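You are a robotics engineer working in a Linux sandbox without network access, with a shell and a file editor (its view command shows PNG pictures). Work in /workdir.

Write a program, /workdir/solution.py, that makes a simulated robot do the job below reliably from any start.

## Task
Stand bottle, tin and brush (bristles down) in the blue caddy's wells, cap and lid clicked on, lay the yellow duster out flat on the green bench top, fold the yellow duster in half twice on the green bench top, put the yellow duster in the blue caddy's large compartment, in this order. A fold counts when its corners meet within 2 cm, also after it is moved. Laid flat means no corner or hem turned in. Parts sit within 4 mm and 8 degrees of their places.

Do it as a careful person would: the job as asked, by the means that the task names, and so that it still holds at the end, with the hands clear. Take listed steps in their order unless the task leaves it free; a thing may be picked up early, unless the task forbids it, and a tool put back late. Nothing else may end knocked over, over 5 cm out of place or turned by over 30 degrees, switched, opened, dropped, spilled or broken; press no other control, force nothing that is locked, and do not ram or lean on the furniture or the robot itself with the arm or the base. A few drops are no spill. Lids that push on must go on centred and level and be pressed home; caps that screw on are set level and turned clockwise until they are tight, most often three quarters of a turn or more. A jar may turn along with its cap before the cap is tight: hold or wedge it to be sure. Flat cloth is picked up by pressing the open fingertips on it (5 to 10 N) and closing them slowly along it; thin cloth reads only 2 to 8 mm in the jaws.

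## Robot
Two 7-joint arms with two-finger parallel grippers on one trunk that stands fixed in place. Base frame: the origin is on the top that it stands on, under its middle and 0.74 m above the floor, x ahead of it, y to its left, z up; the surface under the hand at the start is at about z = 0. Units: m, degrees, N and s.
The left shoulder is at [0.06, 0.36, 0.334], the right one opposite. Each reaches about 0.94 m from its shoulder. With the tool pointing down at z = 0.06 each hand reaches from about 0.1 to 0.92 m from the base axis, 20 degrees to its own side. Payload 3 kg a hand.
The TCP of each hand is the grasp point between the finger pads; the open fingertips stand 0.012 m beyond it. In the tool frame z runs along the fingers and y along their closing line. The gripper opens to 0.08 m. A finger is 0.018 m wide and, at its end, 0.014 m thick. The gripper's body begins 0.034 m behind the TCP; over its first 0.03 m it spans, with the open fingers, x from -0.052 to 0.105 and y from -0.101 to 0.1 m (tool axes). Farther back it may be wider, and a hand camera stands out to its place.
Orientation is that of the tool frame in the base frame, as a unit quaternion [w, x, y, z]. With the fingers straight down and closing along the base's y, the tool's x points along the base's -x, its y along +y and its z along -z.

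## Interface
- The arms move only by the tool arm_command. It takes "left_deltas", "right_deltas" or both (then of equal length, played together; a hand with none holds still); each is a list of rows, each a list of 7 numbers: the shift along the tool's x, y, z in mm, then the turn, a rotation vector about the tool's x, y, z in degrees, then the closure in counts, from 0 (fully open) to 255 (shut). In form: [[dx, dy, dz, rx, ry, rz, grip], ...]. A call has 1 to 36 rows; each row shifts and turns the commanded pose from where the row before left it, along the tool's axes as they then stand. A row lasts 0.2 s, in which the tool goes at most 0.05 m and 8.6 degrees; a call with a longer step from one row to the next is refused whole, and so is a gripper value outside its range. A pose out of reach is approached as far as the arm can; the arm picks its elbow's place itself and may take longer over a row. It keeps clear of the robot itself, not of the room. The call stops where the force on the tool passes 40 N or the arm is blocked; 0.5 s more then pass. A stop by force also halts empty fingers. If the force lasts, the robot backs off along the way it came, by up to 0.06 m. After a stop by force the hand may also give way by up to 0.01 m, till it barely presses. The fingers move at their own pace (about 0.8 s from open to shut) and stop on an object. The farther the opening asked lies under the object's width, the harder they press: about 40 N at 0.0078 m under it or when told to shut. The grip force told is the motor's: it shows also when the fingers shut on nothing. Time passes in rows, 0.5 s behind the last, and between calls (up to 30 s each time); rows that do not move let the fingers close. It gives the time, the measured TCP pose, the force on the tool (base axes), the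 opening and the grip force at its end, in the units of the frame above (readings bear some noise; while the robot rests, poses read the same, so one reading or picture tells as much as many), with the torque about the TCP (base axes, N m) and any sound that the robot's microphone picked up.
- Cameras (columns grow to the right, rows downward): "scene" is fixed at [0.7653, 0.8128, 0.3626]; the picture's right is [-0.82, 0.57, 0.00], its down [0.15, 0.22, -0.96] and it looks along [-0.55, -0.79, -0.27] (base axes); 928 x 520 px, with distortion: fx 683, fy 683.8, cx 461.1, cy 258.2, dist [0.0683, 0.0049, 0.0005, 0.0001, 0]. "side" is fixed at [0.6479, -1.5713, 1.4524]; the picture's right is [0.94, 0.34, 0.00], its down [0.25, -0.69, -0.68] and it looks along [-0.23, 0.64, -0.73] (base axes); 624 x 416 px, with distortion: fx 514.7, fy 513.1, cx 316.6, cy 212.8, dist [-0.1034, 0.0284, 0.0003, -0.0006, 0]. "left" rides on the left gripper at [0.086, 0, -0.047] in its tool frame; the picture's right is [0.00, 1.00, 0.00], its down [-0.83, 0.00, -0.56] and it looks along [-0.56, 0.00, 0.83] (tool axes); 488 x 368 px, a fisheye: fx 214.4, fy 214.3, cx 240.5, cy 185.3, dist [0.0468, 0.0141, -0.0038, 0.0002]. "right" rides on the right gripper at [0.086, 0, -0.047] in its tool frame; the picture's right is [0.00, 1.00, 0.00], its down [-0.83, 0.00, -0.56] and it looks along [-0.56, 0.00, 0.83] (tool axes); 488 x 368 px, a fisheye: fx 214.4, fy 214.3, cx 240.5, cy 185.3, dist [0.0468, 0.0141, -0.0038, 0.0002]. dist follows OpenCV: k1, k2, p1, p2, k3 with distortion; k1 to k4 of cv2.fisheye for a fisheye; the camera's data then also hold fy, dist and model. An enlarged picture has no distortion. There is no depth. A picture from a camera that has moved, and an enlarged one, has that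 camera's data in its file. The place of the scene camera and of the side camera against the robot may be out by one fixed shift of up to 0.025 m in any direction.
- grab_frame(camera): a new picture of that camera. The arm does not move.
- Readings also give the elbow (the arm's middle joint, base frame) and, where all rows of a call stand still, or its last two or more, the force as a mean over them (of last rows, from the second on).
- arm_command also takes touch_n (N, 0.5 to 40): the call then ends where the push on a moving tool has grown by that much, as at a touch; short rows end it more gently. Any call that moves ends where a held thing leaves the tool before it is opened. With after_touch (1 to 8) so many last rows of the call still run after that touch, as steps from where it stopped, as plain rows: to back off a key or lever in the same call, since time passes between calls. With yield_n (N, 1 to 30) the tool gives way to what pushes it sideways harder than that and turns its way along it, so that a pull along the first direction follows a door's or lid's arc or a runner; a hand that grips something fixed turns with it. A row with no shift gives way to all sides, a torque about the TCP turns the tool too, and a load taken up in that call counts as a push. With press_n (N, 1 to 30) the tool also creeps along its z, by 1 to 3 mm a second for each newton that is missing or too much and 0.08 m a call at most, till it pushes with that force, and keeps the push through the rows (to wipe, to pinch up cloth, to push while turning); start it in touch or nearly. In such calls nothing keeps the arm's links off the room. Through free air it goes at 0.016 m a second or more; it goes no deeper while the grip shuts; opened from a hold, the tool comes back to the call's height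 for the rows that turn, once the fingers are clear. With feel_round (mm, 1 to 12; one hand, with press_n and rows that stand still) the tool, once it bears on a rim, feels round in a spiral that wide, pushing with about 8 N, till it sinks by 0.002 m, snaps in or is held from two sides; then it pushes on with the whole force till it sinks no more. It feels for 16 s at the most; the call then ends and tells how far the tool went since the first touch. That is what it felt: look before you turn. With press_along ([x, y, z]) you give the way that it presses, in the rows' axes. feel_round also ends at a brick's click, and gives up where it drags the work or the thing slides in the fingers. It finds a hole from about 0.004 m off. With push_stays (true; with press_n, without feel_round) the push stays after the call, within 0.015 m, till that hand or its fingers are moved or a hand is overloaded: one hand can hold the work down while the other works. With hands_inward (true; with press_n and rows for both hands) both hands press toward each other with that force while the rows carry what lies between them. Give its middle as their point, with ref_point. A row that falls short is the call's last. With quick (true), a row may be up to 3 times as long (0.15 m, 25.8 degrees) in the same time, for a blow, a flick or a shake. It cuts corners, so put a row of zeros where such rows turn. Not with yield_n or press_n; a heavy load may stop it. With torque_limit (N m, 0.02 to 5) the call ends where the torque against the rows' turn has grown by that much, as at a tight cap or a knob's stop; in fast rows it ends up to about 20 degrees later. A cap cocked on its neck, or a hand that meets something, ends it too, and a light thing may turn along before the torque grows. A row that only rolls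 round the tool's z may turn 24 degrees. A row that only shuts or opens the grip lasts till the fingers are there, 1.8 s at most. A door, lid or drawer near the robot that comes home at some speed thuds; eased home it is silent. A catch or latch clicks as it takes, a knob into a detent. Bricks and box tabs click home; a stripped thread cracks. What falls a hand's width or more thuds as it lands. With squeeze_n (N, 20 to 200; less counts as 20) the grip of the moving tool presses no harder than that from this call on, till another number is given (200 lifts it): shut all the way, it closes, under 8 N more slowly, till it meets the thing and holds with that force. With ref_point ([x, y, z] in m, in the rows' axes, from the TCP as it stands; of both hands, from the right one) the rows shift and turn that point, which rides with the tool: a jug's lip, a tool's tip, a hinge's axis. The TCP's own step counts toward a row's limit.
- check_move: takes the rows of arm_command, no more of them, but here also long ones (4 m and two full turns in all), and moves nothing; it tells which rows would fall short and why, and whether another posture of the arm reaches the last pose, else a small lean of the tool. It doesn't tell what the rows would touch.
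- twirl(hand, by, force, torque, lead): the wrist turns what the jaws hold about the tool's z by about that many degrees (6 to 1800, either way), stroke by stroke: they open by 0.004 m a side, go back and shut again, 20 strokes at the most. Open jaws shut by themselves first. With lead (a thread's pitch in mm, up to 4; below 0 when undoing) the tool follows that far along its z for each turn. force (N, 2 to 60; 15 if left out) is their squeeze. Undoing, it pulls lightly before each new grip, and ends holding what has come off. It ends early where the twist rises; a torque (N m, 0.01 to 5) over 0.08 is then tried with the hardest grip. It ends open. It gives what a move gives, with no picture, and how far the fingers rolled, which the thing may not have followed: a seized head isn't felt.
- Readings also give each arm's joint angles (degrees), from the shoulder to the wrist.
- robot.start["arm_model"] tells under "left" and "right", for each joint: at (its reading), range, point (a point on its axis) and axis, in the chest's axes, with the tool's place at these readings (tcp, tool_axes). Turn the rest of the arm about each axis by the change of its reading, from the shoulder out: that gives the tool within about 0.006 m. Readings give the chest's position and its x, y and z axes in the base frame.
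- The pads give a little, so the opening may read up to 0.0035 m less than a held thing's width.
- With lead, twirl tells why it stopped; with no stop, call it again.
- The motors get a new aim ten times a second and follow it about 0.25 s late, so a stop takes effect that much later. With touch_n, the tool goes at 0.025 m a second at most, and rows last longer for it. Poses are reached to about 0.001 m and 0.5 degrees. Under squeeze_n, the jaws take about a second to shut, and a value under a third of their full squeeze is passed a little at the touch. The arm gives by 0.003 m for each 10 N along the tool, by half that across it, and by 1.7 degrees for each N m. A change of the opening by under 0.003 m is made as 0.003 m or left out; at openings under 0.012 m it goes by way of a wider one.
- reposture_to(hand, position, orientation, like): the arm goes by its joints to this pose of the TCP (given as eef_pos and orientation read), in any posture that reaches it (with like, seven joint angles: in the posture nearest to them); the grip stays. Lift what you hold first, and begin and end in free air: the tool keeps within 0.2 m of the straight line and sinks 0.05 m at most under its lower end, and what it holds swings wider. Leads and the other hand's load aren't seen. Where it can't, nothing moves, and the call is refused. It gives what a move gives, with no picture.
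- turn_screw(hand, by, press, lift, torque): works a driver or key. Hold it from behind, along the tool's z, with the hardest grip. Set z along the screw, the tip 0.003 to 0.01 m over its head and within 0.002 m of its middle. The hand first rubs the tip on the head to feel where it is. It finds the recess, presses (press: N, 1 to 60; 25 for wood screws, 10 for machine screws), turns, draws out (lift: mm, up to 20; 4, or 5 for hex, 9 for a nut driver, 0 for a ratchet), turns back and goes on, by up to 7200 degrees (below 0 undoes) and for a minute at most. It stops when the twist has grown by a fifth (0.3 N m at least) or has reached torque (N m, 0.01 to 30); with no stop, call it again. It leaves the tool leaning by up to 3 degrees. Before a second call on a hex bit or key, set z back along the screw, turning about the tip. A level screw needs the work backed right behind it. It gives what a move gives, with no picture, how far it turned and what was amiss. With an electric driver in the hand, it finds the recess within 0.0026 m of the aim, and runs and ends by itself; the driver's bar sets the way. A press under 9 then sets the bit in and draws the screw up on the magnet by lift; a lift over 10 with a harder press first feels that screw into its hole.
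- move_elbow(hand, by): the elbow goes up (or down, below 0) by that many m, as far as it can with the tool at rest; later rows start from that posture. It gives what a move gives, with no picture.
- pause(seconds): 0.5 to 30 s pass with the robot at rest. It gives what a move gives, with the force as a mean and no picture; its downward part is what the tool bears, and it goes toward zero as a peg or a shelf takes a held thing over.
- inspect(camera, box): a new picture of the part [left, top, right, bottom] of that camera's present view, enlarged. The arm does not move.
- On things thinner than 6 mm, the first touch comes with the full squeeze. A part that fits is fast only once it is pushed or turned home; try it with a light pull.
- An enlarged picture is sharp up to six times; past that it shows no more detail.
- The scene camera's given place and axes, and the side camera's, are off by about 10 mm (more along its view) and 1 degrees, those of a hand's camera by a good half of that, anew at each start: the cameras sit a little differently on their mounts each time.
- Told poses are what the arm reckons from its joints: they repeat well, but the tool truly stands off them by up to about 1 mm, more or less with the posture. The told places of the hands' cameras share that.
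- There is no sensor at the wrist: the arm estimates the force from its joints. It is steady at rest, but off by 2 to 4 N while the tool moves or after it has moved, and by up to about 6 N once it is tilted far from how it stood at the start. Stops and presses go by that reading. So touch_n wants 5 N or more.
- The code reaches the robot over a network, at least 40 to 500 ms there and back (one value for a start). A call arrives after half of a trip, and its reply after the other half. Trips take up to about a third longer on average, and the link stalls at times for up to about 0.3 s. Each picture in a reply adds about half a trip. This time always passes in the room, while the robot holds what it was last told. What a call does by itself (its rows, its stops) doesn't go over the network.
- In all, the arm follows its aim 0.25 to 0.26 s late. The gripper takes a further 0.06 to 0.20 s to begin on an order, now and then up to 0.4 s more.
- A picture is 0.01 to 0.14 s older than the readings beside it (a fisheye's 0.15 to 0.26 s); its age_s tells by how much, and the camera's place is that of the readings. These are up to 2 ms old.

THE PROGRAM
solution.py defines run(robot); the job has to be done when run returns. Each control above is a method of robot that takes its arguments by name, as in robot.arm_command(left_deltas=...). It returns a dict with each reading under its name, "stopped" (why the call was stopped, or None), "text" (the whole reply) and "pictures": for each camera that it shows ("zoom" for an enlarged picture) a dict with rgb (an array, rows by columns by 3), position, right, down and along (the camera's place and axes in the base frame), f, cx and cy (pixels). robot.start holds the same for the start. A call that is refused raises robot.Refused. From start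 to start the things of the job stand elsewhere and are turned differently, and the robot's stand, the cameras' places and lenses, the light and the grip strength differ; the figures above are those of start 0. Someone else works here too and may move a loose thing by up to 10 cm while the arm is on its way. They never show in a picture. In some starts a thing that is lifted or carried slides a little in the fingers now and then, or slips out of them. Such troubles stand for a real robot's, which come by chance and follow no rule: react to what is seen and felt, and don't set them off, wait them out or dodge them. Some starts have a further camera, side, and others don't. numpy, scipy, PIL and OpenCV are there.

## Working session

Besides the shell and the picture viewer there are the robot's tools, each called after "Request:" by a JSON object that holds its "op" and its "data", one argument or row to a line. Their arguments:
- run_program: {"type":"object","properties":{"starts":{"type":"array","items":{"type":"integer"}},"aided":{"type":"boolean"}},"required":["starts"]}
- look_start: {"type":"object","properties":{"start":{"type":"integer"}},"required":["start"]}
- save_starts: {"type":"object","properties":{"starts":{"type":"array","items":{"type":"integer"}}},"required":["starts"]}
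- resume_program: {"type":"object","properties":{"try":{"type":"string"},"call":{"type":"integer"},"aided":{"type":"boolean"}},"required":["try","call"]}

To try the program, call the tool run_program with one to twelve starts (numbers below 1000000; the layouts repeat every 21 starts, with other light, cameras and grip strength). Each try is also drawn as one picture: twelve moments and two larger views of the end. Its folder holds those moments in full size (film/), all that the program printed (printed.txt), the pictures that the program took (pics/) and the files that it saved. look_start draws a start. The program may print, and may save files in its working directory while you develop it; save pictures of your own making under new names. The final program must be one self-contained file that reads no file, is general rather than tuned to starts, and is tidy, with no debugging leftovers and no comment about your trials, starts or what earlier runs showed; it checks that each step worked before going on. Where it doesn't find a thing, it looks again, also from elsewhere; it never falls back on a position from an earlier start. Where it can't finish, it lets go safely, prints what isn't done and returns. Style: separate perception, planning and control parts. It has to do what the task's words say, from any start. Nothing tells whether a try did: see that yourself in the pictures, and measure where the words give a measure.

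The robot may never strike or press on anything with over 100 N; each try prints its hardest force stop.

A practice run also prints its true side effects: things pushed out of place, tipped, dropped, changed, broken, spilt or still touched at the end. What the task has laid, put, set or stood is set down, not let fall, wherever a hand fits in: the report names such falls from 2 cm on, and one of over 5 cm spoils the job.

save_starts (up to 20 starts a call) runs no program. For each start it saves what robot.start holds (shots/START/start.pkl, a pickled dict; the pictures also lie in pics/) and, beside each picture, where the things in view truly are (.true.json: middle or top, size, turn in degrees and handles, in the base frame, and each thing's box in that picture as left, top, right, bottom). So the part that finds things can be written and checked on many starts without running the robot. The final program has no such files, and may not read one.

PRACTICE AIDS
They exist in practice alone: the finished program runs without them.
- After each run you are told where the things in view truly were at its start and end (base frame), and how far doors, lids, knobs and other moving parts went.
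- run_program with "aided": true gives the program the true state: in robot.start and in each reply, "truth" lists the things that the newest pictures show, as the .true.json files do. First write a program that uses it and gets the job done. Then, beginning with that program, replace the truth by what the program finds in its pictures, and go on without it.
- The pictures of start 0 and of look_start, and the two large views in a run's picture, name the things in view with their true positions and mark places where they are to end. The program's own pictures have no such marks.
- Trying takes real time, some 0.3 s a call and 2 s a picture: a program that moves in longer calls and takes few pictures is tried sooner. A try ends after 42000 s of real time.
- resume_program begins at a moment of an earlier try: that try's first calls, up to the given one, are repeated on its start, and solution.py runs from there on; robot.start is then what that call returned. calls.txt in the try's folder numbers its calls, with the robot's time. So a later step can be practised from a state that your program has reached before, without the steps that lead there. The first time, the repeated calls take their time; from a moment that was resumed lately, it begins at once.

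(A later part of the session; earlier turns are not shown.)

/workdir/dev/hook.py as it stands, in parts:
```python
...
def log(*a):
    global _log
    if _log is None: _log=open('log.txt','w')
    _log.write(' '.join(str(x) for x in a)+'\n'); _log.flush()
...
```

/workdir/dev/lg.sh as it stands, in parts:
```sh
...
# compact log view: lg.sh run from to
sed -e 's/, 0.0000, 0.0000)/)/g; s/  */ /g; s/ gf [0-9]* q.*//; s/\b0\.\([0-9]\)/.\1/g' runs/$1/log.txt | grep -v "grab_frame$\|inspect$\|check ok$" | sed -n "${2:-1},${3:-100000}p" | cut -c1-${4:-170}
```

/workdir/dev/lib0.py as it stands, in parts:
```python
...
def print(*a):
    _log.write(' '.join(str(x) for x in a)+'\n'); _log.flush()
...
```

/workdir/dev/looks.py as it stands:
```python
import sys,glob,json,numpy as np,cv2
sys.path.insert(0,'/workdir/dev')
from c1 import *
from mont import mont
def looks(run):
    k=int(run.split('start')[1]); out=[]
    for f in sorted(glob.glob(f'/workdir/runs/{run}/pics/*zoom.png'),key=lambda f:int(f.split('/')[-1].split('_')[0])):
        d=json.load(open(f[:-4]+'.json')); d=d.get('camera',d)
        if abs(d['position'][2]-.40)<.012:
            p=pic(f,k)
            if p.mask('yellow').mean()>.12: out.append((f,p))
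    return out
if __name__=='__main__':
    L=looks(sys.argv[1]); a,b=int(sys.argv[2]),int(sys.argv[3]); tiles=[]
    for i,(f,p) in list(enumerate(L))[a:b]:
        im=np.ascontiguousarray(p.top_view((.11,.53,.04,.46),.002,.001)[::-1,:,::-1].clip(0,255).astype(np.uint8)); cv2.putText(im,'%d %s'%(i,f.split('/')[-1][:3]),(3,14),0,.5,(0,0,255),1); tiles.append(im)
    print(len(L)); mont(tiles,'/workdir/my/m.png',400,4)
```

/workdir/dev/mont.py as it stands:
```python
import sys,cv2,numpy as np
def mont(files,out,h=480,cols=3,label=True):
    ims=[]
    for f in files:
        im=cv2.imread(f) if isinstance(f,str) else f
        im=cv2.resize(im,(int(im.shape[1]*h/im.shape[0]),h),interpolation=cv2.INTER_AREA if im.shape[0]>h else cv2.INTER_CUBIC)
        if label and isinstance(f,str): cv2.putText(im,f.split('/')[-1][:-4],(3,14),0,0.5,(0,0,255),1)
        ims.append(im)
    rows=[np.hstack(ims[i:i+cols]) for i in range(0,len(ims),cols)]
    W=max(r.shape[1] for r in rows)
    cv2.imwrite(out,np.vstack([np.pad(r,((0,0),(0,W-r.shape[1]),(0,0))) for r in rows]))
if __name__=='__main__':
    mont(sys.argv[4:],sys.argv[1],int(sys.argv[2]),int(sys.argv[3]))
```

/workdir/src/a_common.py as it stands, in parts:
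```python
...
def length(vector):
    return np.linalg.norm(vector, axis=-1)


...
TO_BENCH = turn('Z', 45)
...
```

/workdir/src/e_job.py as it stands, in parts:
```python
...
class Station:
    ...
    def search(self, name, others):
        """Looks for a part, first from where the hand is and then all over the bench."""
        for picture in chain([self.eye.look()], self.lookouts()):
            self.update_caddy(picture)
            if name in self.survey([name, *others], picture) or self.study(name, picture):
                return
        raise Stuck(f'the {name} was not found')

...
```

View /workdir/my/m.png

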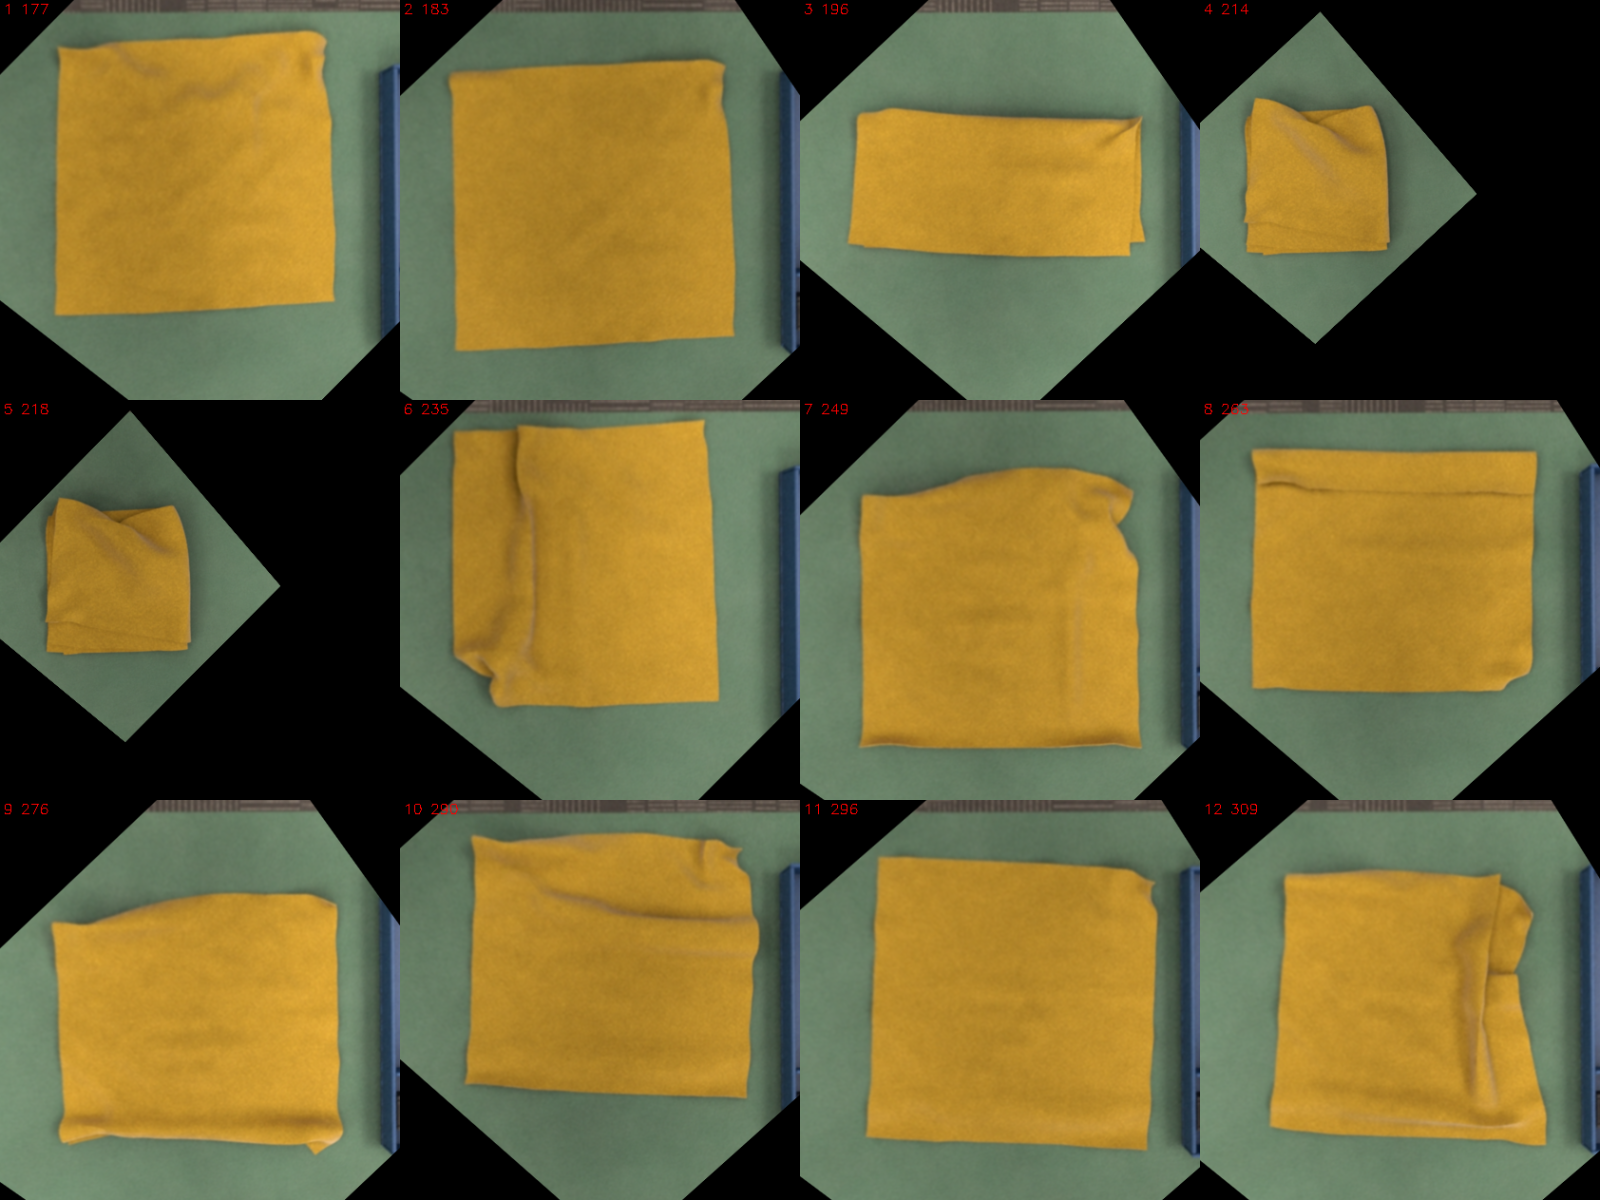

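```bash
cd /workdir; python3 dev/looks.py 093_start28 1 13
```

```text
17
```

View /workdir/my/m.png

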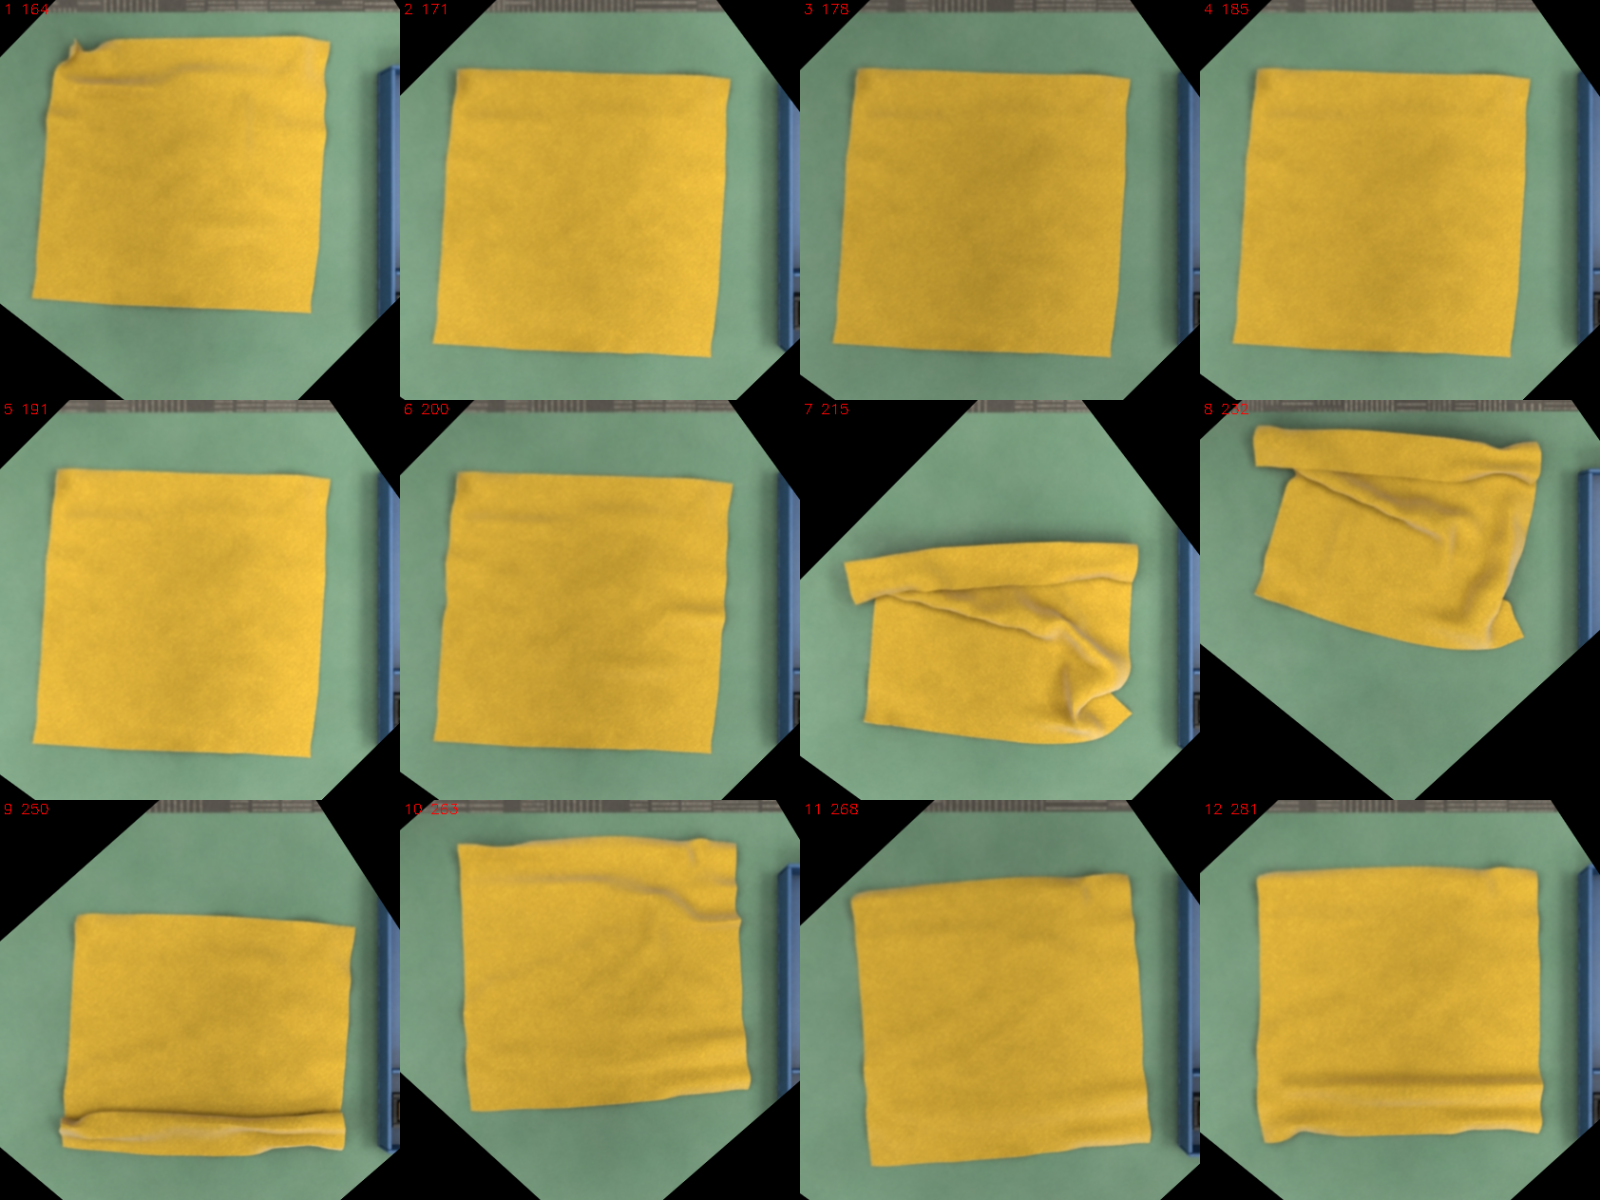

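```bash
cd /workdir && for k in 25 26 27 28; do echo == $k; grep -B3 -E "STOP.*limit at 4|would meet the other arm" runs/093_start$k/log.txt | grep -E "t[0-9.]+ w|STOP|other arm" | grep -v " check " | sed -e 's/ w[0-9]* / /; s/gf [0-9]* //; s/the force on the tool passed its limit//; s/ (the readings.*//; s/out of reach, approached as far as the a//' | cut -c1-135 | head -44; done
```

```text
== 25
  #113 t143.2 r [-0.0673  0.3093  0.0354] [170.4 -21.   -0.1] F [1. 1. 5.] gap 0.0665 q [ 43  47  33 115 -22  14 -40]
     STOP stopped in row 3 (right hand):  at 40 N
  #306 t469.9 l [0.2048 0.3441 0.0149] [-88.5  14.9  -0.8] F [-2. -1.  3.] gap 0.0361 q [ 11  26  24 143 -71  26 -33]
  #306 t469.9 r [0.1818 0.109  0.015 ] [115.6  14.7   0.4] F [ 2. -0.  8.] gap 0.0363 q [ 42  20  18 154 -23  24  12]
     STOP stopped in row 5 (right hand):  at 40 N
  #314 t477.2 r [0.1832 0.1237 0.0168] [84.9  9.8  0.2] F [ 2. -0. -0.] gap 0.0497 q [ 39  20  19 155 -13  16  31]
  #315 t478.6 l [0.202  0.3317 0.0157] [-95.3  14.9  -0. ] F [-1. -0.  1.] gap 0.043 q [ 11  26  24 144 -73  26 -36]
  #315 t478.6 r [0.1841 0.1231 0.0157] [84.9  9.7  0.6] F [0. 2. 1.] gap 0.0476 q [ 40  20  18 155 -14  16  32]
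     STOP stopped in row 4 (right hand):  at 40 N
  #357 t551.1 l [0.2146 0.1364 0.3286] [-0.4  5.2 -0.2] F [-2.  0.  2.] gap 0.0025 q [ 17 -18  45 132  15  67   8]
  #357 t551.1 r [0.4273 0.1051 0.3273] [180.   -0.2  -0.2] F [-0. -1. -2.] gap 0.0025 q [  12  -37   10  154    7   64 -118]
     * left hand  : row 14 (row 14: the arm would meet the other arm; short by 0.031 m and 0.0 degrees)
== 26
  #151 t262.9 l [0.1852 0.2385 0.0159] [ 1.2 10.1 -0. ] F [1. 0. 3.] gap 0.0023 q [ 15  27  31 145 -32  25  32]
  #151 t262.9 r [0.4352 0.245  0.0142] [-178.7    0.3   -0. ] F [-2.  2. -0.] gap 0.0023 q [  31   28   -2  139    4   13 -111]
     STOP stopped in row 1 (left hand):  at 40 N
  #248 t430.3 l [0.1819 0.1427 0.0133] [-20.4   5.1  -0. ] F [-0.  0.  2.] gap 0.06 q [ 36  27  24 144 -35  20  26]
  #248 t430.3 r [0.433  0.1202 0.0164] [173.2 -15.    0.3] F [-1.  1.  1.] gap 0.0498 q [  39   20  -12  152   60   22 -160]
     STOP stopped in row 3 (left hand):  at 40 N
  #315 t556.9 l [0.1735 0.3454 0.0152] [8.3 9.9 0.1] F [2. 0. 2.] gap 0.0023 q [  9  24  23 148 -27  22  20]
  #315 t556.9 r [0.3799 0.375  0.014 ] [-172.1    0.1   -0.4] F [-0.  0.  0.] gap 0.003 q [  33   39    4  115   -6   27 -102]
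     STOP stopped in row 1 (left hand):  at 40 N
  #316 t558.8 l [0.1771 0.3455 0.0361] [ 8.2 10.2 -0. ] F [2. 1. 0.] gap 0.0346 q [  4  21  28 148 -25  26  19]
  #316 t558.8 r [0.3792 0.3753 0.0436] [-172.1    0.1   -0.4] F [-1.  2. -3.] gap 0.0346 q [  30   35    7  116   -8   30 -100]
     * left hand  : row 3 (row 3: the arm would meet the other arm; short by 0.009 m and 0.0 degrees)
  #320 t564.6 r [0.3944 0.3701 0.0598] [80.5 14.9  0.1] F [-1. -0. -1.] gap 0.0 q [ 36  37  -1 105   1  53   0]
  #321 t566.2 l [0.1593 0.3382 0.0149] [ 6.3  4.8 -0.1] F [ 2. -2.  5.] gap 0.0 q [  9  22  21 152 -38  14  28]
  #321 t566.2 r [0.3915 0.37   0.016 ] [80.5 14.7  0.1] F [-0. -0. -2.] gap 0.0 q [ 36  43  -1 103   1  49   0]
     STOP stopped in row 5 (left hand):  at 40 N
  #331 t583.4 l [0.1836 0.2896 0.1987] [ 5.3 10.  -0.2] F [ 1.  1. -0.] gap 0.0023 q [-63  26 108 147 -29  56  28]
  #331 t583.4 r [0.393  0.2932 0.2261] [-175.1   -0.4   -0.2] F [-2.  2. -3.] gap 0.0027 q [  24    3   11  132    0   45 -106]
     * left hand  : row 7 (row 7: the arm would meet the other arm; short by 0.033 m and 1.0 degrees)
  #333 t588.2 l [0.2139 0.1735 0.0456] [ 5.3 10.  -0.2] F [1. 0. 0.] gap 0.0346 q [  6  33  48 138 -40  36  48]
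  #333 t588.2 r [0.4235 0.1774 0.0596] [-175.1    0.1    0.1] F [ 0.  0. -3.] gap 0.0346 q [  15   14   10  153  -10   13 -105]
     * left hand  : row 3 (row 3: the arm would meet the other arm; short by 0.014 m and 0.0 degrees)
  #364 t645.7 r [0.4836 0.1189 0.0497] [135.8  14.8   2.5] F [-2. -0.  2.] gap 0.06 q [ 48  15 -30 155 -28  16 -44]
     STOP stopped in row 3 (right hand):  at 42 N
  #400 t717.6 l [0.2835 0.2921 0.0143] [-90.7   0.   -0.5] F [1. 0. 2.] gap 0.0156 q [ 32  30  10 135 -20  16 -76]
  #400 t717.6 r [0.1873 0.1166 0.0142] [24.4 15.  -0.1] F [0. 0. 7.] gap 0.0194 q [ 38  20  25 157  45   9  38]
     STOP stopped in row 9 (right hand):  at 40 N
== 27
  #159 t274.4 l [0.453  0.341  0.0803] [-89.5  -4.9   2.9] F [ 1. -1.  1.] gap 0.042 q [ 15  46  29  96 -21  48 -82]
  #159 t274.4 r [0.4513 0.2108 0.0594] [90.6  5.3 -2.7] F [-0.  0.  2.] gap 0.0416 q [ 30  18  -5 142   6  26 -25]
     * left hand  : row 7 (row 7: the arm would meet the other arm; short by 0.025 m and 0.0 degrees)
  #252 t419.4 l [0.1993 0.404  0.2896] [0.1 4.1 0.1] F [11. -1.  1.] gap 0.0024 q [ 12 -17  19 142   5  58 -18]
  #252 t419.4 r [0.4283 0.4047 0.2856] [-178.7  -16.3   -0.4] F [-12.   2.   0.] gap 0.0024 q [  34   20   -6   99   19   68 -116]
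     STOP stopped in row 4 (left hand):  at 40 N
  #280 t474.1 l [0.2263 0.1805 0.3282] [-4.3  4.8  0. ] F [1. 1. 1.] gap 0.0021 q [ 92 -15 -30 133  -7  65  16]
  #280 t474.1 r [0.4224 0.155  0.3277] [176.6  -0.3   0.1] F [ 0. -0. -1.] gap 0.0028 q [  15  -28   10  147    6   61 -110]
     * left hand  : row 12 (row 12: the arm would meet the other arm; short by 0.014 m and 1.0 degrees)
  #369 t623.9 l [0.189  0.3801 0.035 ] [-4.4  9.9  0.1] F [-0. -2.  2.] gap 0.0497 q [  4  22  25 145 -28  27   6]
  #369 t623.9 r [0.4525 0.367  0.0362] [-153.5   -0.1   -0.2] F [1. 1. 0.] gap 0.05 q [  43   37  -13  114   15   30 -142]
     STOP stopped in row 3 (right hand):  at 40 N
  #377 t633.3 l [0.1906 0.3807 0.0366] [-4.  10.1 -0.3] F [ 0. -1.  2.] gap 0.0497 q [  1  22  28 145 -31  28   8]
  #377 t633.3 r [0.4528 0.3656 0.0362] [-156.6   -0.1   -0.1] F [ 0. -0.  0.] gap 0.0493 q [  44   37  -14  114   16   30 -140]
     STOP stopped in row 3 (right hand):  at 40 N
  #386 t643.7 r [0.4496 0.1138 0.0177] [135.7  15.1   0.2] F [-0.  1.  0.] gap 0.0598 q [ 40  20 -18 155 -34  14 -35]
  #387 t645.2 r [0.4496 0.1121 0.0143] [135.5  14.9  -0.1] F [1. 1. 1.] gap 0.0522 q [ 39  20 -18 155 -34  14 -36]
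     STOP stopped in row 4 (right hand):  at 40 N
== 28
  #146 t224.5 r [0.4126 0.1128 0.0589] [70.6 15.1 -0.3] F [ 1. -2.  2.] gap 0.0 q [ 62  12 -33 155  14  31 -11]
  #147 t226.1 l [0.1964 0.3606 0.0146] [ 8.8  4.8 -0.2] F [ 2. -2.  5.] gap 0.0 q [ 14  24  17 146 -28  17  20]
  #147 t226.1 r [0.4125 0.1116 0.0156] [70.5 14.9  0.2] F [ 1. -2.  2.] gap 0.0 q [ 56  21 -25 153  25  25 -18]
     STOP stopped in row 5 (right hand):  at 40 N
  #152 t233.1 r [0.4127 0.1144 0.059 ] [70.5 14.7 -0. ] F [ 1. -3. -0.] gap 0.0 q [ 62  12 -33 155  14  31 -10]
  #153 t234.7 l [0.196  0.3613 0.015 ] [ 8.6  5.1 -0. ] F [ 2. -1.  2.] gap 0.0 q [  9  25  20 146 -32  18  23]
  #153 t234.7 r [0.4125 0.1116 0.0159] [70.4 14.9 -0.1] F [ 1. -3.  2.] gap 0.0 q [ 56  21 -25 153  25  25 -18]
     STOP stopped in row 5 (right hand):  at 40 N
  #158 t242.1 r [0.4143 0.1122 0.0608] [70.8 14.7  0. ] F [ 1. -3.  1.] gap 0.0 q [ 61  11 -33 155  13  31 -10]
  #159 t243.7 l [0.1947 0.3606 0.0146] [8.7 4.8 0.1] F [ 1. -1.  4.] gap 0.0 q [  5  26  24 146 -36  18  26]
  #159 t243.7 r [0.4117 0.1121 0.016 ] [70.2 15.3  0.2] F [ 1. -2.  3.] gap 0.0 q [ 56  21 -24 153  24  25 -17]
     STOP stopped in row 5 (right hand):  at 40 N
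  #166 t252.5 r [0.4245 0.2296 0.0171] [177.7  -5.1   0.2] F [ 0. -3.  1.] gap 0.0395 q [  48   27  -15  139   40   19 -136]
  #167 t256.6 l [0.18   0.2393 0.0152] [-2.5 10.  -0.1] F [ 0. -1.  4.] gap 0.0278 q [ 22  25  25 146 -28  23  26]
  #167 t256.6 r [0.4241 0.2295 0.0149] [177.6  -4.8   0.1] F [ 3. -1.  2.] gap 0.0273 q [  48   28  -15  139   40   18 -136]
     STOP stopped in row 5 (left hand):  at 40 N
  #179 t278.0 l [0.2111 0.2346 0.1448] [0.2 4.9 0.2] F [1. 0. 2.] gap 0.0023 q [  3   3  50 148  -2  35  10]
  #179 t278.0 r [0.4271 0.2447 0.1351] [179.8   0.2   0.1] F [ 1. -3.  1.] gap 0.0023 q [  56    9  -26  142    8   30 -111]
     * left hand  : row 10 (row 10: the arm would meet the other arm; short by 0.014 m and 0.0 degrees)
  #180 t279.7 l [0.2108 0.2541 0.1143] [0.2 4.9 0.2] F [-0. -1.  3.] gap 0.0023 q [  3   9  46 148 -12  31  14]
  #180 t279.7 r [0.4258 0.2745 0.0927] [179.8   0.2   0.1] F [ 2. -2.  2.] gap 0.0023 q [  42   18  -11  137    8   26 -110]
     * left hand  : row 2 (row 2: the arm would meet the other arm; short by 0.019 m and 0.0 degrees)
```

```bash
cd /workdir/dev && cat > k1.py <<'E'
from c1 import *
import re
np.set_printoptions(precision=3,suppress=True,linewidth=200)
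S=pickle.load(open('/workdir/my/station25.pkl','rb'))[3]; M=S['arm_model']; chest=np.array(S['chest position'])
def fk(h,q):
    m=M[h]; P=[np.array(p,float) for p in m['point']]+[np.array(m['tcp'],float)]; A=[np.array(a,float) for a in m['axis']]
    for i in range(7):
        R=Rotation.from_rotvec(A[i]*np.radians(q[i]-m['at'][i])).as_matrix()
        for j in range(i+1,8): P[j]=P[i]+R@(P[j]-P[i])
        for j in range(i+1,7): A[j]=R@A[j]
    return (np.array(P)+chest)@TO_BENCH.T,np.array(A)@TO_BENCH.T
def near(ql,qr):
    L,R=fk('left',ql)[0],fk('right',qr)[0]; s=np.linspace(0,1,15)[:,None]; out=[]
    for i in range(7):
        for j in range(7):
            a,b=L[i]+s*(L[i+1]-L[i]),R[j]+s*(R[j+1]-R[j]); out.append((length(a[:,None]-b[None]).min().round(3),i,j))
    return sorted(out)[:3]
if __name__=='__main__':
    print(M['left']['range'])
    for ql,qr in (([17,-18,45,132,15,67,8],[12,-37,10,154,7,64,-118]),([3,3,50,148,-2,35,10],[56,9,-26,142,8,30,-111]),([3,9,46,148,-12,31,14],[42,18,-11,137,8,26,-110]),([4,21,28,148,-25,26,19],[30,35,7,116,-8,30,-100]),([15,46,29,96,-21,48,-82],[30,18,-5,142,6,26,-25]),([-63,26,108,147,-29,56,28],[24,3,11,132,0,45,-106]),([92,-15,-30,133,-7,65,16],[15,-28,10,147,6,61,-110]),([6,33,48,138,-40,36,48],[15,14,10,153,-10,13,-105])):
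        print([tuple(map(float,x)) for x in near(ql,qr)]); 
    print(fk('left',[3,3,50,148,-2,35,10])[0]); print(fk('right',[56,9,-26,142,8,30,-111])[0])
    print('passed:')
    rows=[]
    for run in ('093_start25','093_start26','093_start27','093_start28'):
        t=open(f'/workdir/runs/{run}/log.txt').read().split('\n')
        for a,b,c in zip(t,t[1:],t[2:]):
            if re.match(r'  #\d+ t\S+ w\d+ l ',a) and re.match(r'  #\d+ t\S+ w\d+ r ',b) and a.split()[0]==b.split()[0]:
                q=[[float(x) for x in re.search(r'q \[(.*)\]',y).group(1).split()] for y in (a,b)]
                rows.append((near(*q)[0],run[-2:],a.split()[0],'MEET' if 'other arm' in c else '',re.search(r'l (\[.*?\] \[.*?\])',a).group(1),re.search(r'r (\[.*?\] \[.*?\])',b).group(1)))
    for r in sorted(rows)[:40]: print(tuple(map(float,r[0])),*r[1:])
E
python3 k1.py
```

```text
[[-164.0, 164.0], [-99.0, 99.0], [-164.0, 164.0], [6.0, 174.0], [-164.0, 164.0], [-33.0, 179.0], [-209.0, 119.0]]
[(0.201, 5.0, 5.0), (0.201, 6.0, 5.0), (0.206, 5.0, 6.0)]
[(0.201, 5.0, 5.0), (0.201, 6.0, 5.0), (0.21, 5.0, 6.0)]
[(0.193, 5.0, 5.0), (0.193, 6.0, 5.0), (0.203, 5.0, 3.0)]
[(0.183, 5.0, 6.0), (0.183, 6.0, 6.0), (0.184, 5.0, 5.0)]
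[(0.129, 6.0, 5.0), (0.129, 6.0, 6.0), (0.132, 5.0, 5.0)]
[(0.186, 5.0, 6.0), (0.186, 6.0, 6.0), (0.188, 5.0, 5.0)]
[(0.19, 5.0, 5.0), (0.19, 6.0, 5.0), (0.193, 5.0, 6.0)]
[(0.19, 5.0, 6.0), (0.19, 6.0, 6.0), (0.191, 5.0, 5.0)]
[[-0.212  0.297  0.334]
 [-0.212  0.297  0.334]
 [-0.2    0.308  0.649]
 [-0.118  0.297  0.647]
 [ 0.141  0.249  0.356]
 [ 0.141  0.249  0.356]
 [ 0.219  0.233  0.242]
 [ 0.21   0.232  0.142]]
[[ 0.297 -0.212  0.334]
 [ 0.297 -0.212  0.334]
 [ 0.288 -0.163  0.646]
 [ 0.309 -0.085  0.634]
 [ 0.395  0.165  0.343]
 [ 0.395  0.165  0.343]
 [ 0.428  0.247  0.236]
 [ 0.428  0.247  0.136]]
passed:
(0.099, 6.0, 5.0) 28 #267  [0.4113 0.323  0.0572] [-89.4  -5.1   2.8] [0.4113 0.2132 0.058 ] [90.7  5.  -2.7]
(0.099, 6.0, 6.0) 26 #161  [0.4517 0.3267 0.0177] [-90.9  -5.1   2.9] [0.4501 0.2129 0.0188] [88.9  5.1 -2.9]
(0.103, 5.0, 5.0) 28 #269  [0.2652 0.3194 0.0947] [-88.3  -4.9   0.6] [0.2675 0.2119 0.0939] [92.   4.7 -0.7]
(0.104, 6.0, 6.0) 25 #181  [0.1687 0.3332 0.0595] [-91.8  -4.9  -0. ] [0.1742 0.2211 0.0591] [88.6  4.4 -0. ]
(0.104, 6.0, 6.0) 27 #184  [0.2014 0.3265 0.0253] [-87.5  -0.1   0. ] [0.2058 0.2136 0.0254] [93.1 -0.4  0.3]
(0.105, 6.0, 6.0) 25 #174  [0.436  0.3213 0.0147] [-91.9  -5.    2.6] [0.439  0.2094 0.0155] [88.2  4.7 -2.6]
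(0.105, 6.0, 6.0) 25 #175  [0.4348 0.3212 0.0147] [-91.9  -5.    2.6] [0.4383 0.2093 0.0158] [88.2  4.7 -2.6]
(0.105, 6.0, 6.0) 25 #178  [0.2647 0.3293 0.095 ] [-96.   -5.2   0.8] [0.2597 0.2177 0.0943] [83.8  5.1 -0.4]
(0.105, 6.0, 6.0) 26 #170  [0.1732 0.3346 0.0601] [-90.4  -4.6  -0.1] [0.1726 0.2222 0.0585] [89.7  4.6 -0. ]
(0.105, 6.0, 6.0) 27 #178  [0.4448 0.3288 0.0137] [-89.3  -0.1   2.8] [0.4457 0.2149 0.0143] [91.2  0.1 -2.8]
(0.106, 6.0, 6.0) 28 #272  [0.1743 0.3204 0.0598] [-86.6  -5.2   0.1] [0.1789 0.2124 0.0598] [93.6  4.5  0.5]
(0.107, 6.0, 6.0) 28 #271  [0.1985 0.3205 0.0246] [-87.1  -5.4   0.3] [0.2034 0.2125 0.0252] [93.6  4.2  0.5]
(0.108, 6.0, 5.0) 28 #266  [0.439  0.3231 0.0143] [-89.8  -5.    2.8] [0.4382 0.2145 0.0145] [90.6  4.6 -2.7]
(0.109, 6.0, 5.0) 25 #173  [0.4395 0.3211 0.0142] [-91.7  -4.8   2.4] [0.4438 0.209  0.0146] [88.3  4.6 -2.7]
(0.109, 6.0, 5.0) 25 #176  [0.4086 0.3225 0.0599] [-92.3  -4.8   2.1] [0.411  0.2103 0.0601] [87.8  4.4 -2.5]
(0.109, 6.0, 5.0) 28 #262  [0.4564 0.3239 0.0621] [-89.9  -5.1   2.4] [0.4558 0.2131 0.0608] [90.2  5.2 -2.5]
(0.109, 6.0, 6.0) 27 #185  [0.1771 0.3261 0.0596] [-87.5   0.1  -0. ] [0.1813 0.2127 0.0593] [93.2 -0.2  0.1]
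(0.11, 5.0, 5.0) 27 #180  [0.4131 0.328  0.0569] [-89.2   0.1   2.8] [0.4144 0.2131 0.0567] [91.2 -0.1 -2.8]
(0.11, 6.0, 6.0) 27 #166  [0.4523 0.3277 0.0186] [-89.5  -5.1   2.6] [0.4516 0.2128 0.0189] [90.5  5.1 -2.7]
(0.11, 6.0, 6.0) 27 #177  [0.4574 0.3286 0.019 ] [-89.5   0.2   2.8] [0.4581 0.2139 0.0188] [90.9 -0.2 -2.9]
(0.111, 6.0, 5.0) 27 #168  [0.4354 0.3257 0.0145] [-89.9  -5.2   2.8] [0.4342 0.2129 0.015 ] [89.9  4.6 -2.8]
(0.111, 6.0, 6.0) 25 #180  [0.1934 0.3317 0.0262] [-91.7  -5.1   0.1] [0.1976 0.2205 0.0258] [88.5  4.4 -0.1]
(0.112, 6.0, 5.0) 27 #164  [0.4534 0.328  0.0608] [-89.5  -5.1   2.6] [0.4513 0.2113 0.0594] [90.4  5.  -2.7]
(0.112, 6.0, 6.0) 26 #167  [0.263  0.3328 0.0942] [-92.1  -4.9   0.4] [0.257  0.2201 0.0937] [87.9  4.6 -0.6]
(0.113, 5.0, 5.0) 26 #165  [0.4088 0.327  0.0596] [-90.8  -4.7   2.7] [0.4049 0.2138 0.0606] [89.   4.5 -2.8]
(0.113, 5.0, 5.0) 27 #182  [0.2698 0.3249 0.0943] [-88.3   0.1   0.5] [0.2722 0.2107 0.0949] [91.6 -0.3 -0.6]
(0.113, 6.0, 5.0) 26 #162  [0.439  0.3259 0.0139] [-90.9  -4.8   2.7] [0.4366 0.214  0.0145] [89.1  4.7 -2.9]
(0.113, 6.0, 5.0) 28 #265  [0.4433 0.3232 0.0144] [-89.8  -4.9   2.5] [0.4422 0.2144 0.0145] [90.5  4.6 -2.6]
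(0.114, 5.0, 5.0) 27 #167  [0.44   0.3265 0.0142] [-89.7  -4.9   2.5] [0.4386 0.2131 0.0145] [90.   4.8 -2.7]
(0.117, 5.0, 5.0) 26 #163  [0.4352 0.3264 0.0144] [-90.9  -4.8   2.7] [0.4321 0.2133 0.0149] [89.1  4.5 -2.9]
(0.117, 6.0, 5.0) 25 #170  [0.4535 0.324  0.0622] [-91.5  -5.    2.7] [0.4572 0.2061 0.0605] [88.1  5.  -2.6]
(0.117, 6.0, 6.0) 26 #169  [0.198  0.3345 0.0245] [-90.4  -4.9   0. ] [0.1957 0.2222 0.0264] [89.7  4.5  0.1]
(0.117, 6.0, 6.0) 27 #170  [0.4457 0.3258 0.0253] [-89.9  -4.9   2.6] [0.4443 0.2136 0.0251] [90.   4.6 -2.9]
(0.118, 6.0, 6.0) 26 #348  [0.1769 0.2731 0.0587] [-86.7 -14.8   0.2] [0.1834 0.1534 0.06  ] [78.7  9.9 -0.4]
(0.118, 6.0, 6.0) 26 #350  [0.1768 0.2737 0.0172] [-86.7 -14.9   0.2] [0.1831 0.1543 0.0175] [78.3 10.2  0.1]
(0.119, 5.0, 5.0) 25 #172  [0.4523 0.3222 0.0187] [-91.5  -5.    2.6] [0.4555 0.2077 0.0184] [88.3  5.1 -2.6]
(0.119, 5.0, 5.0) 27 #175  [0.4593 0.3317 0.0594] [-88.3   0.    2.4] [0.4589 0.2133 0.0596] [90.8 -0.  -2.5]
(0.119, 5.0, 5.0) 28 #264  [0.4559 0.3235 0.0181] [-89.7  -5.2   2.9] [0.4559 0.2145 0.0198] [90.2  5.2 -2.5]
(0.119, 6.0, 6.0) 26 #351  [0.1781 0.2724 0.0162] [-86.6 -14.7  -0.3] [0.1837 0.154  0.0165] [78.1 10.1  0.2]
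(0.12, 5.0, 5.0) 26 #159  [0.4513 0.3266 0.0594] [-91.   -5.1   2.8] [0.4506 0.211  0.061 ] [88.9  5.1 -2.3]
```

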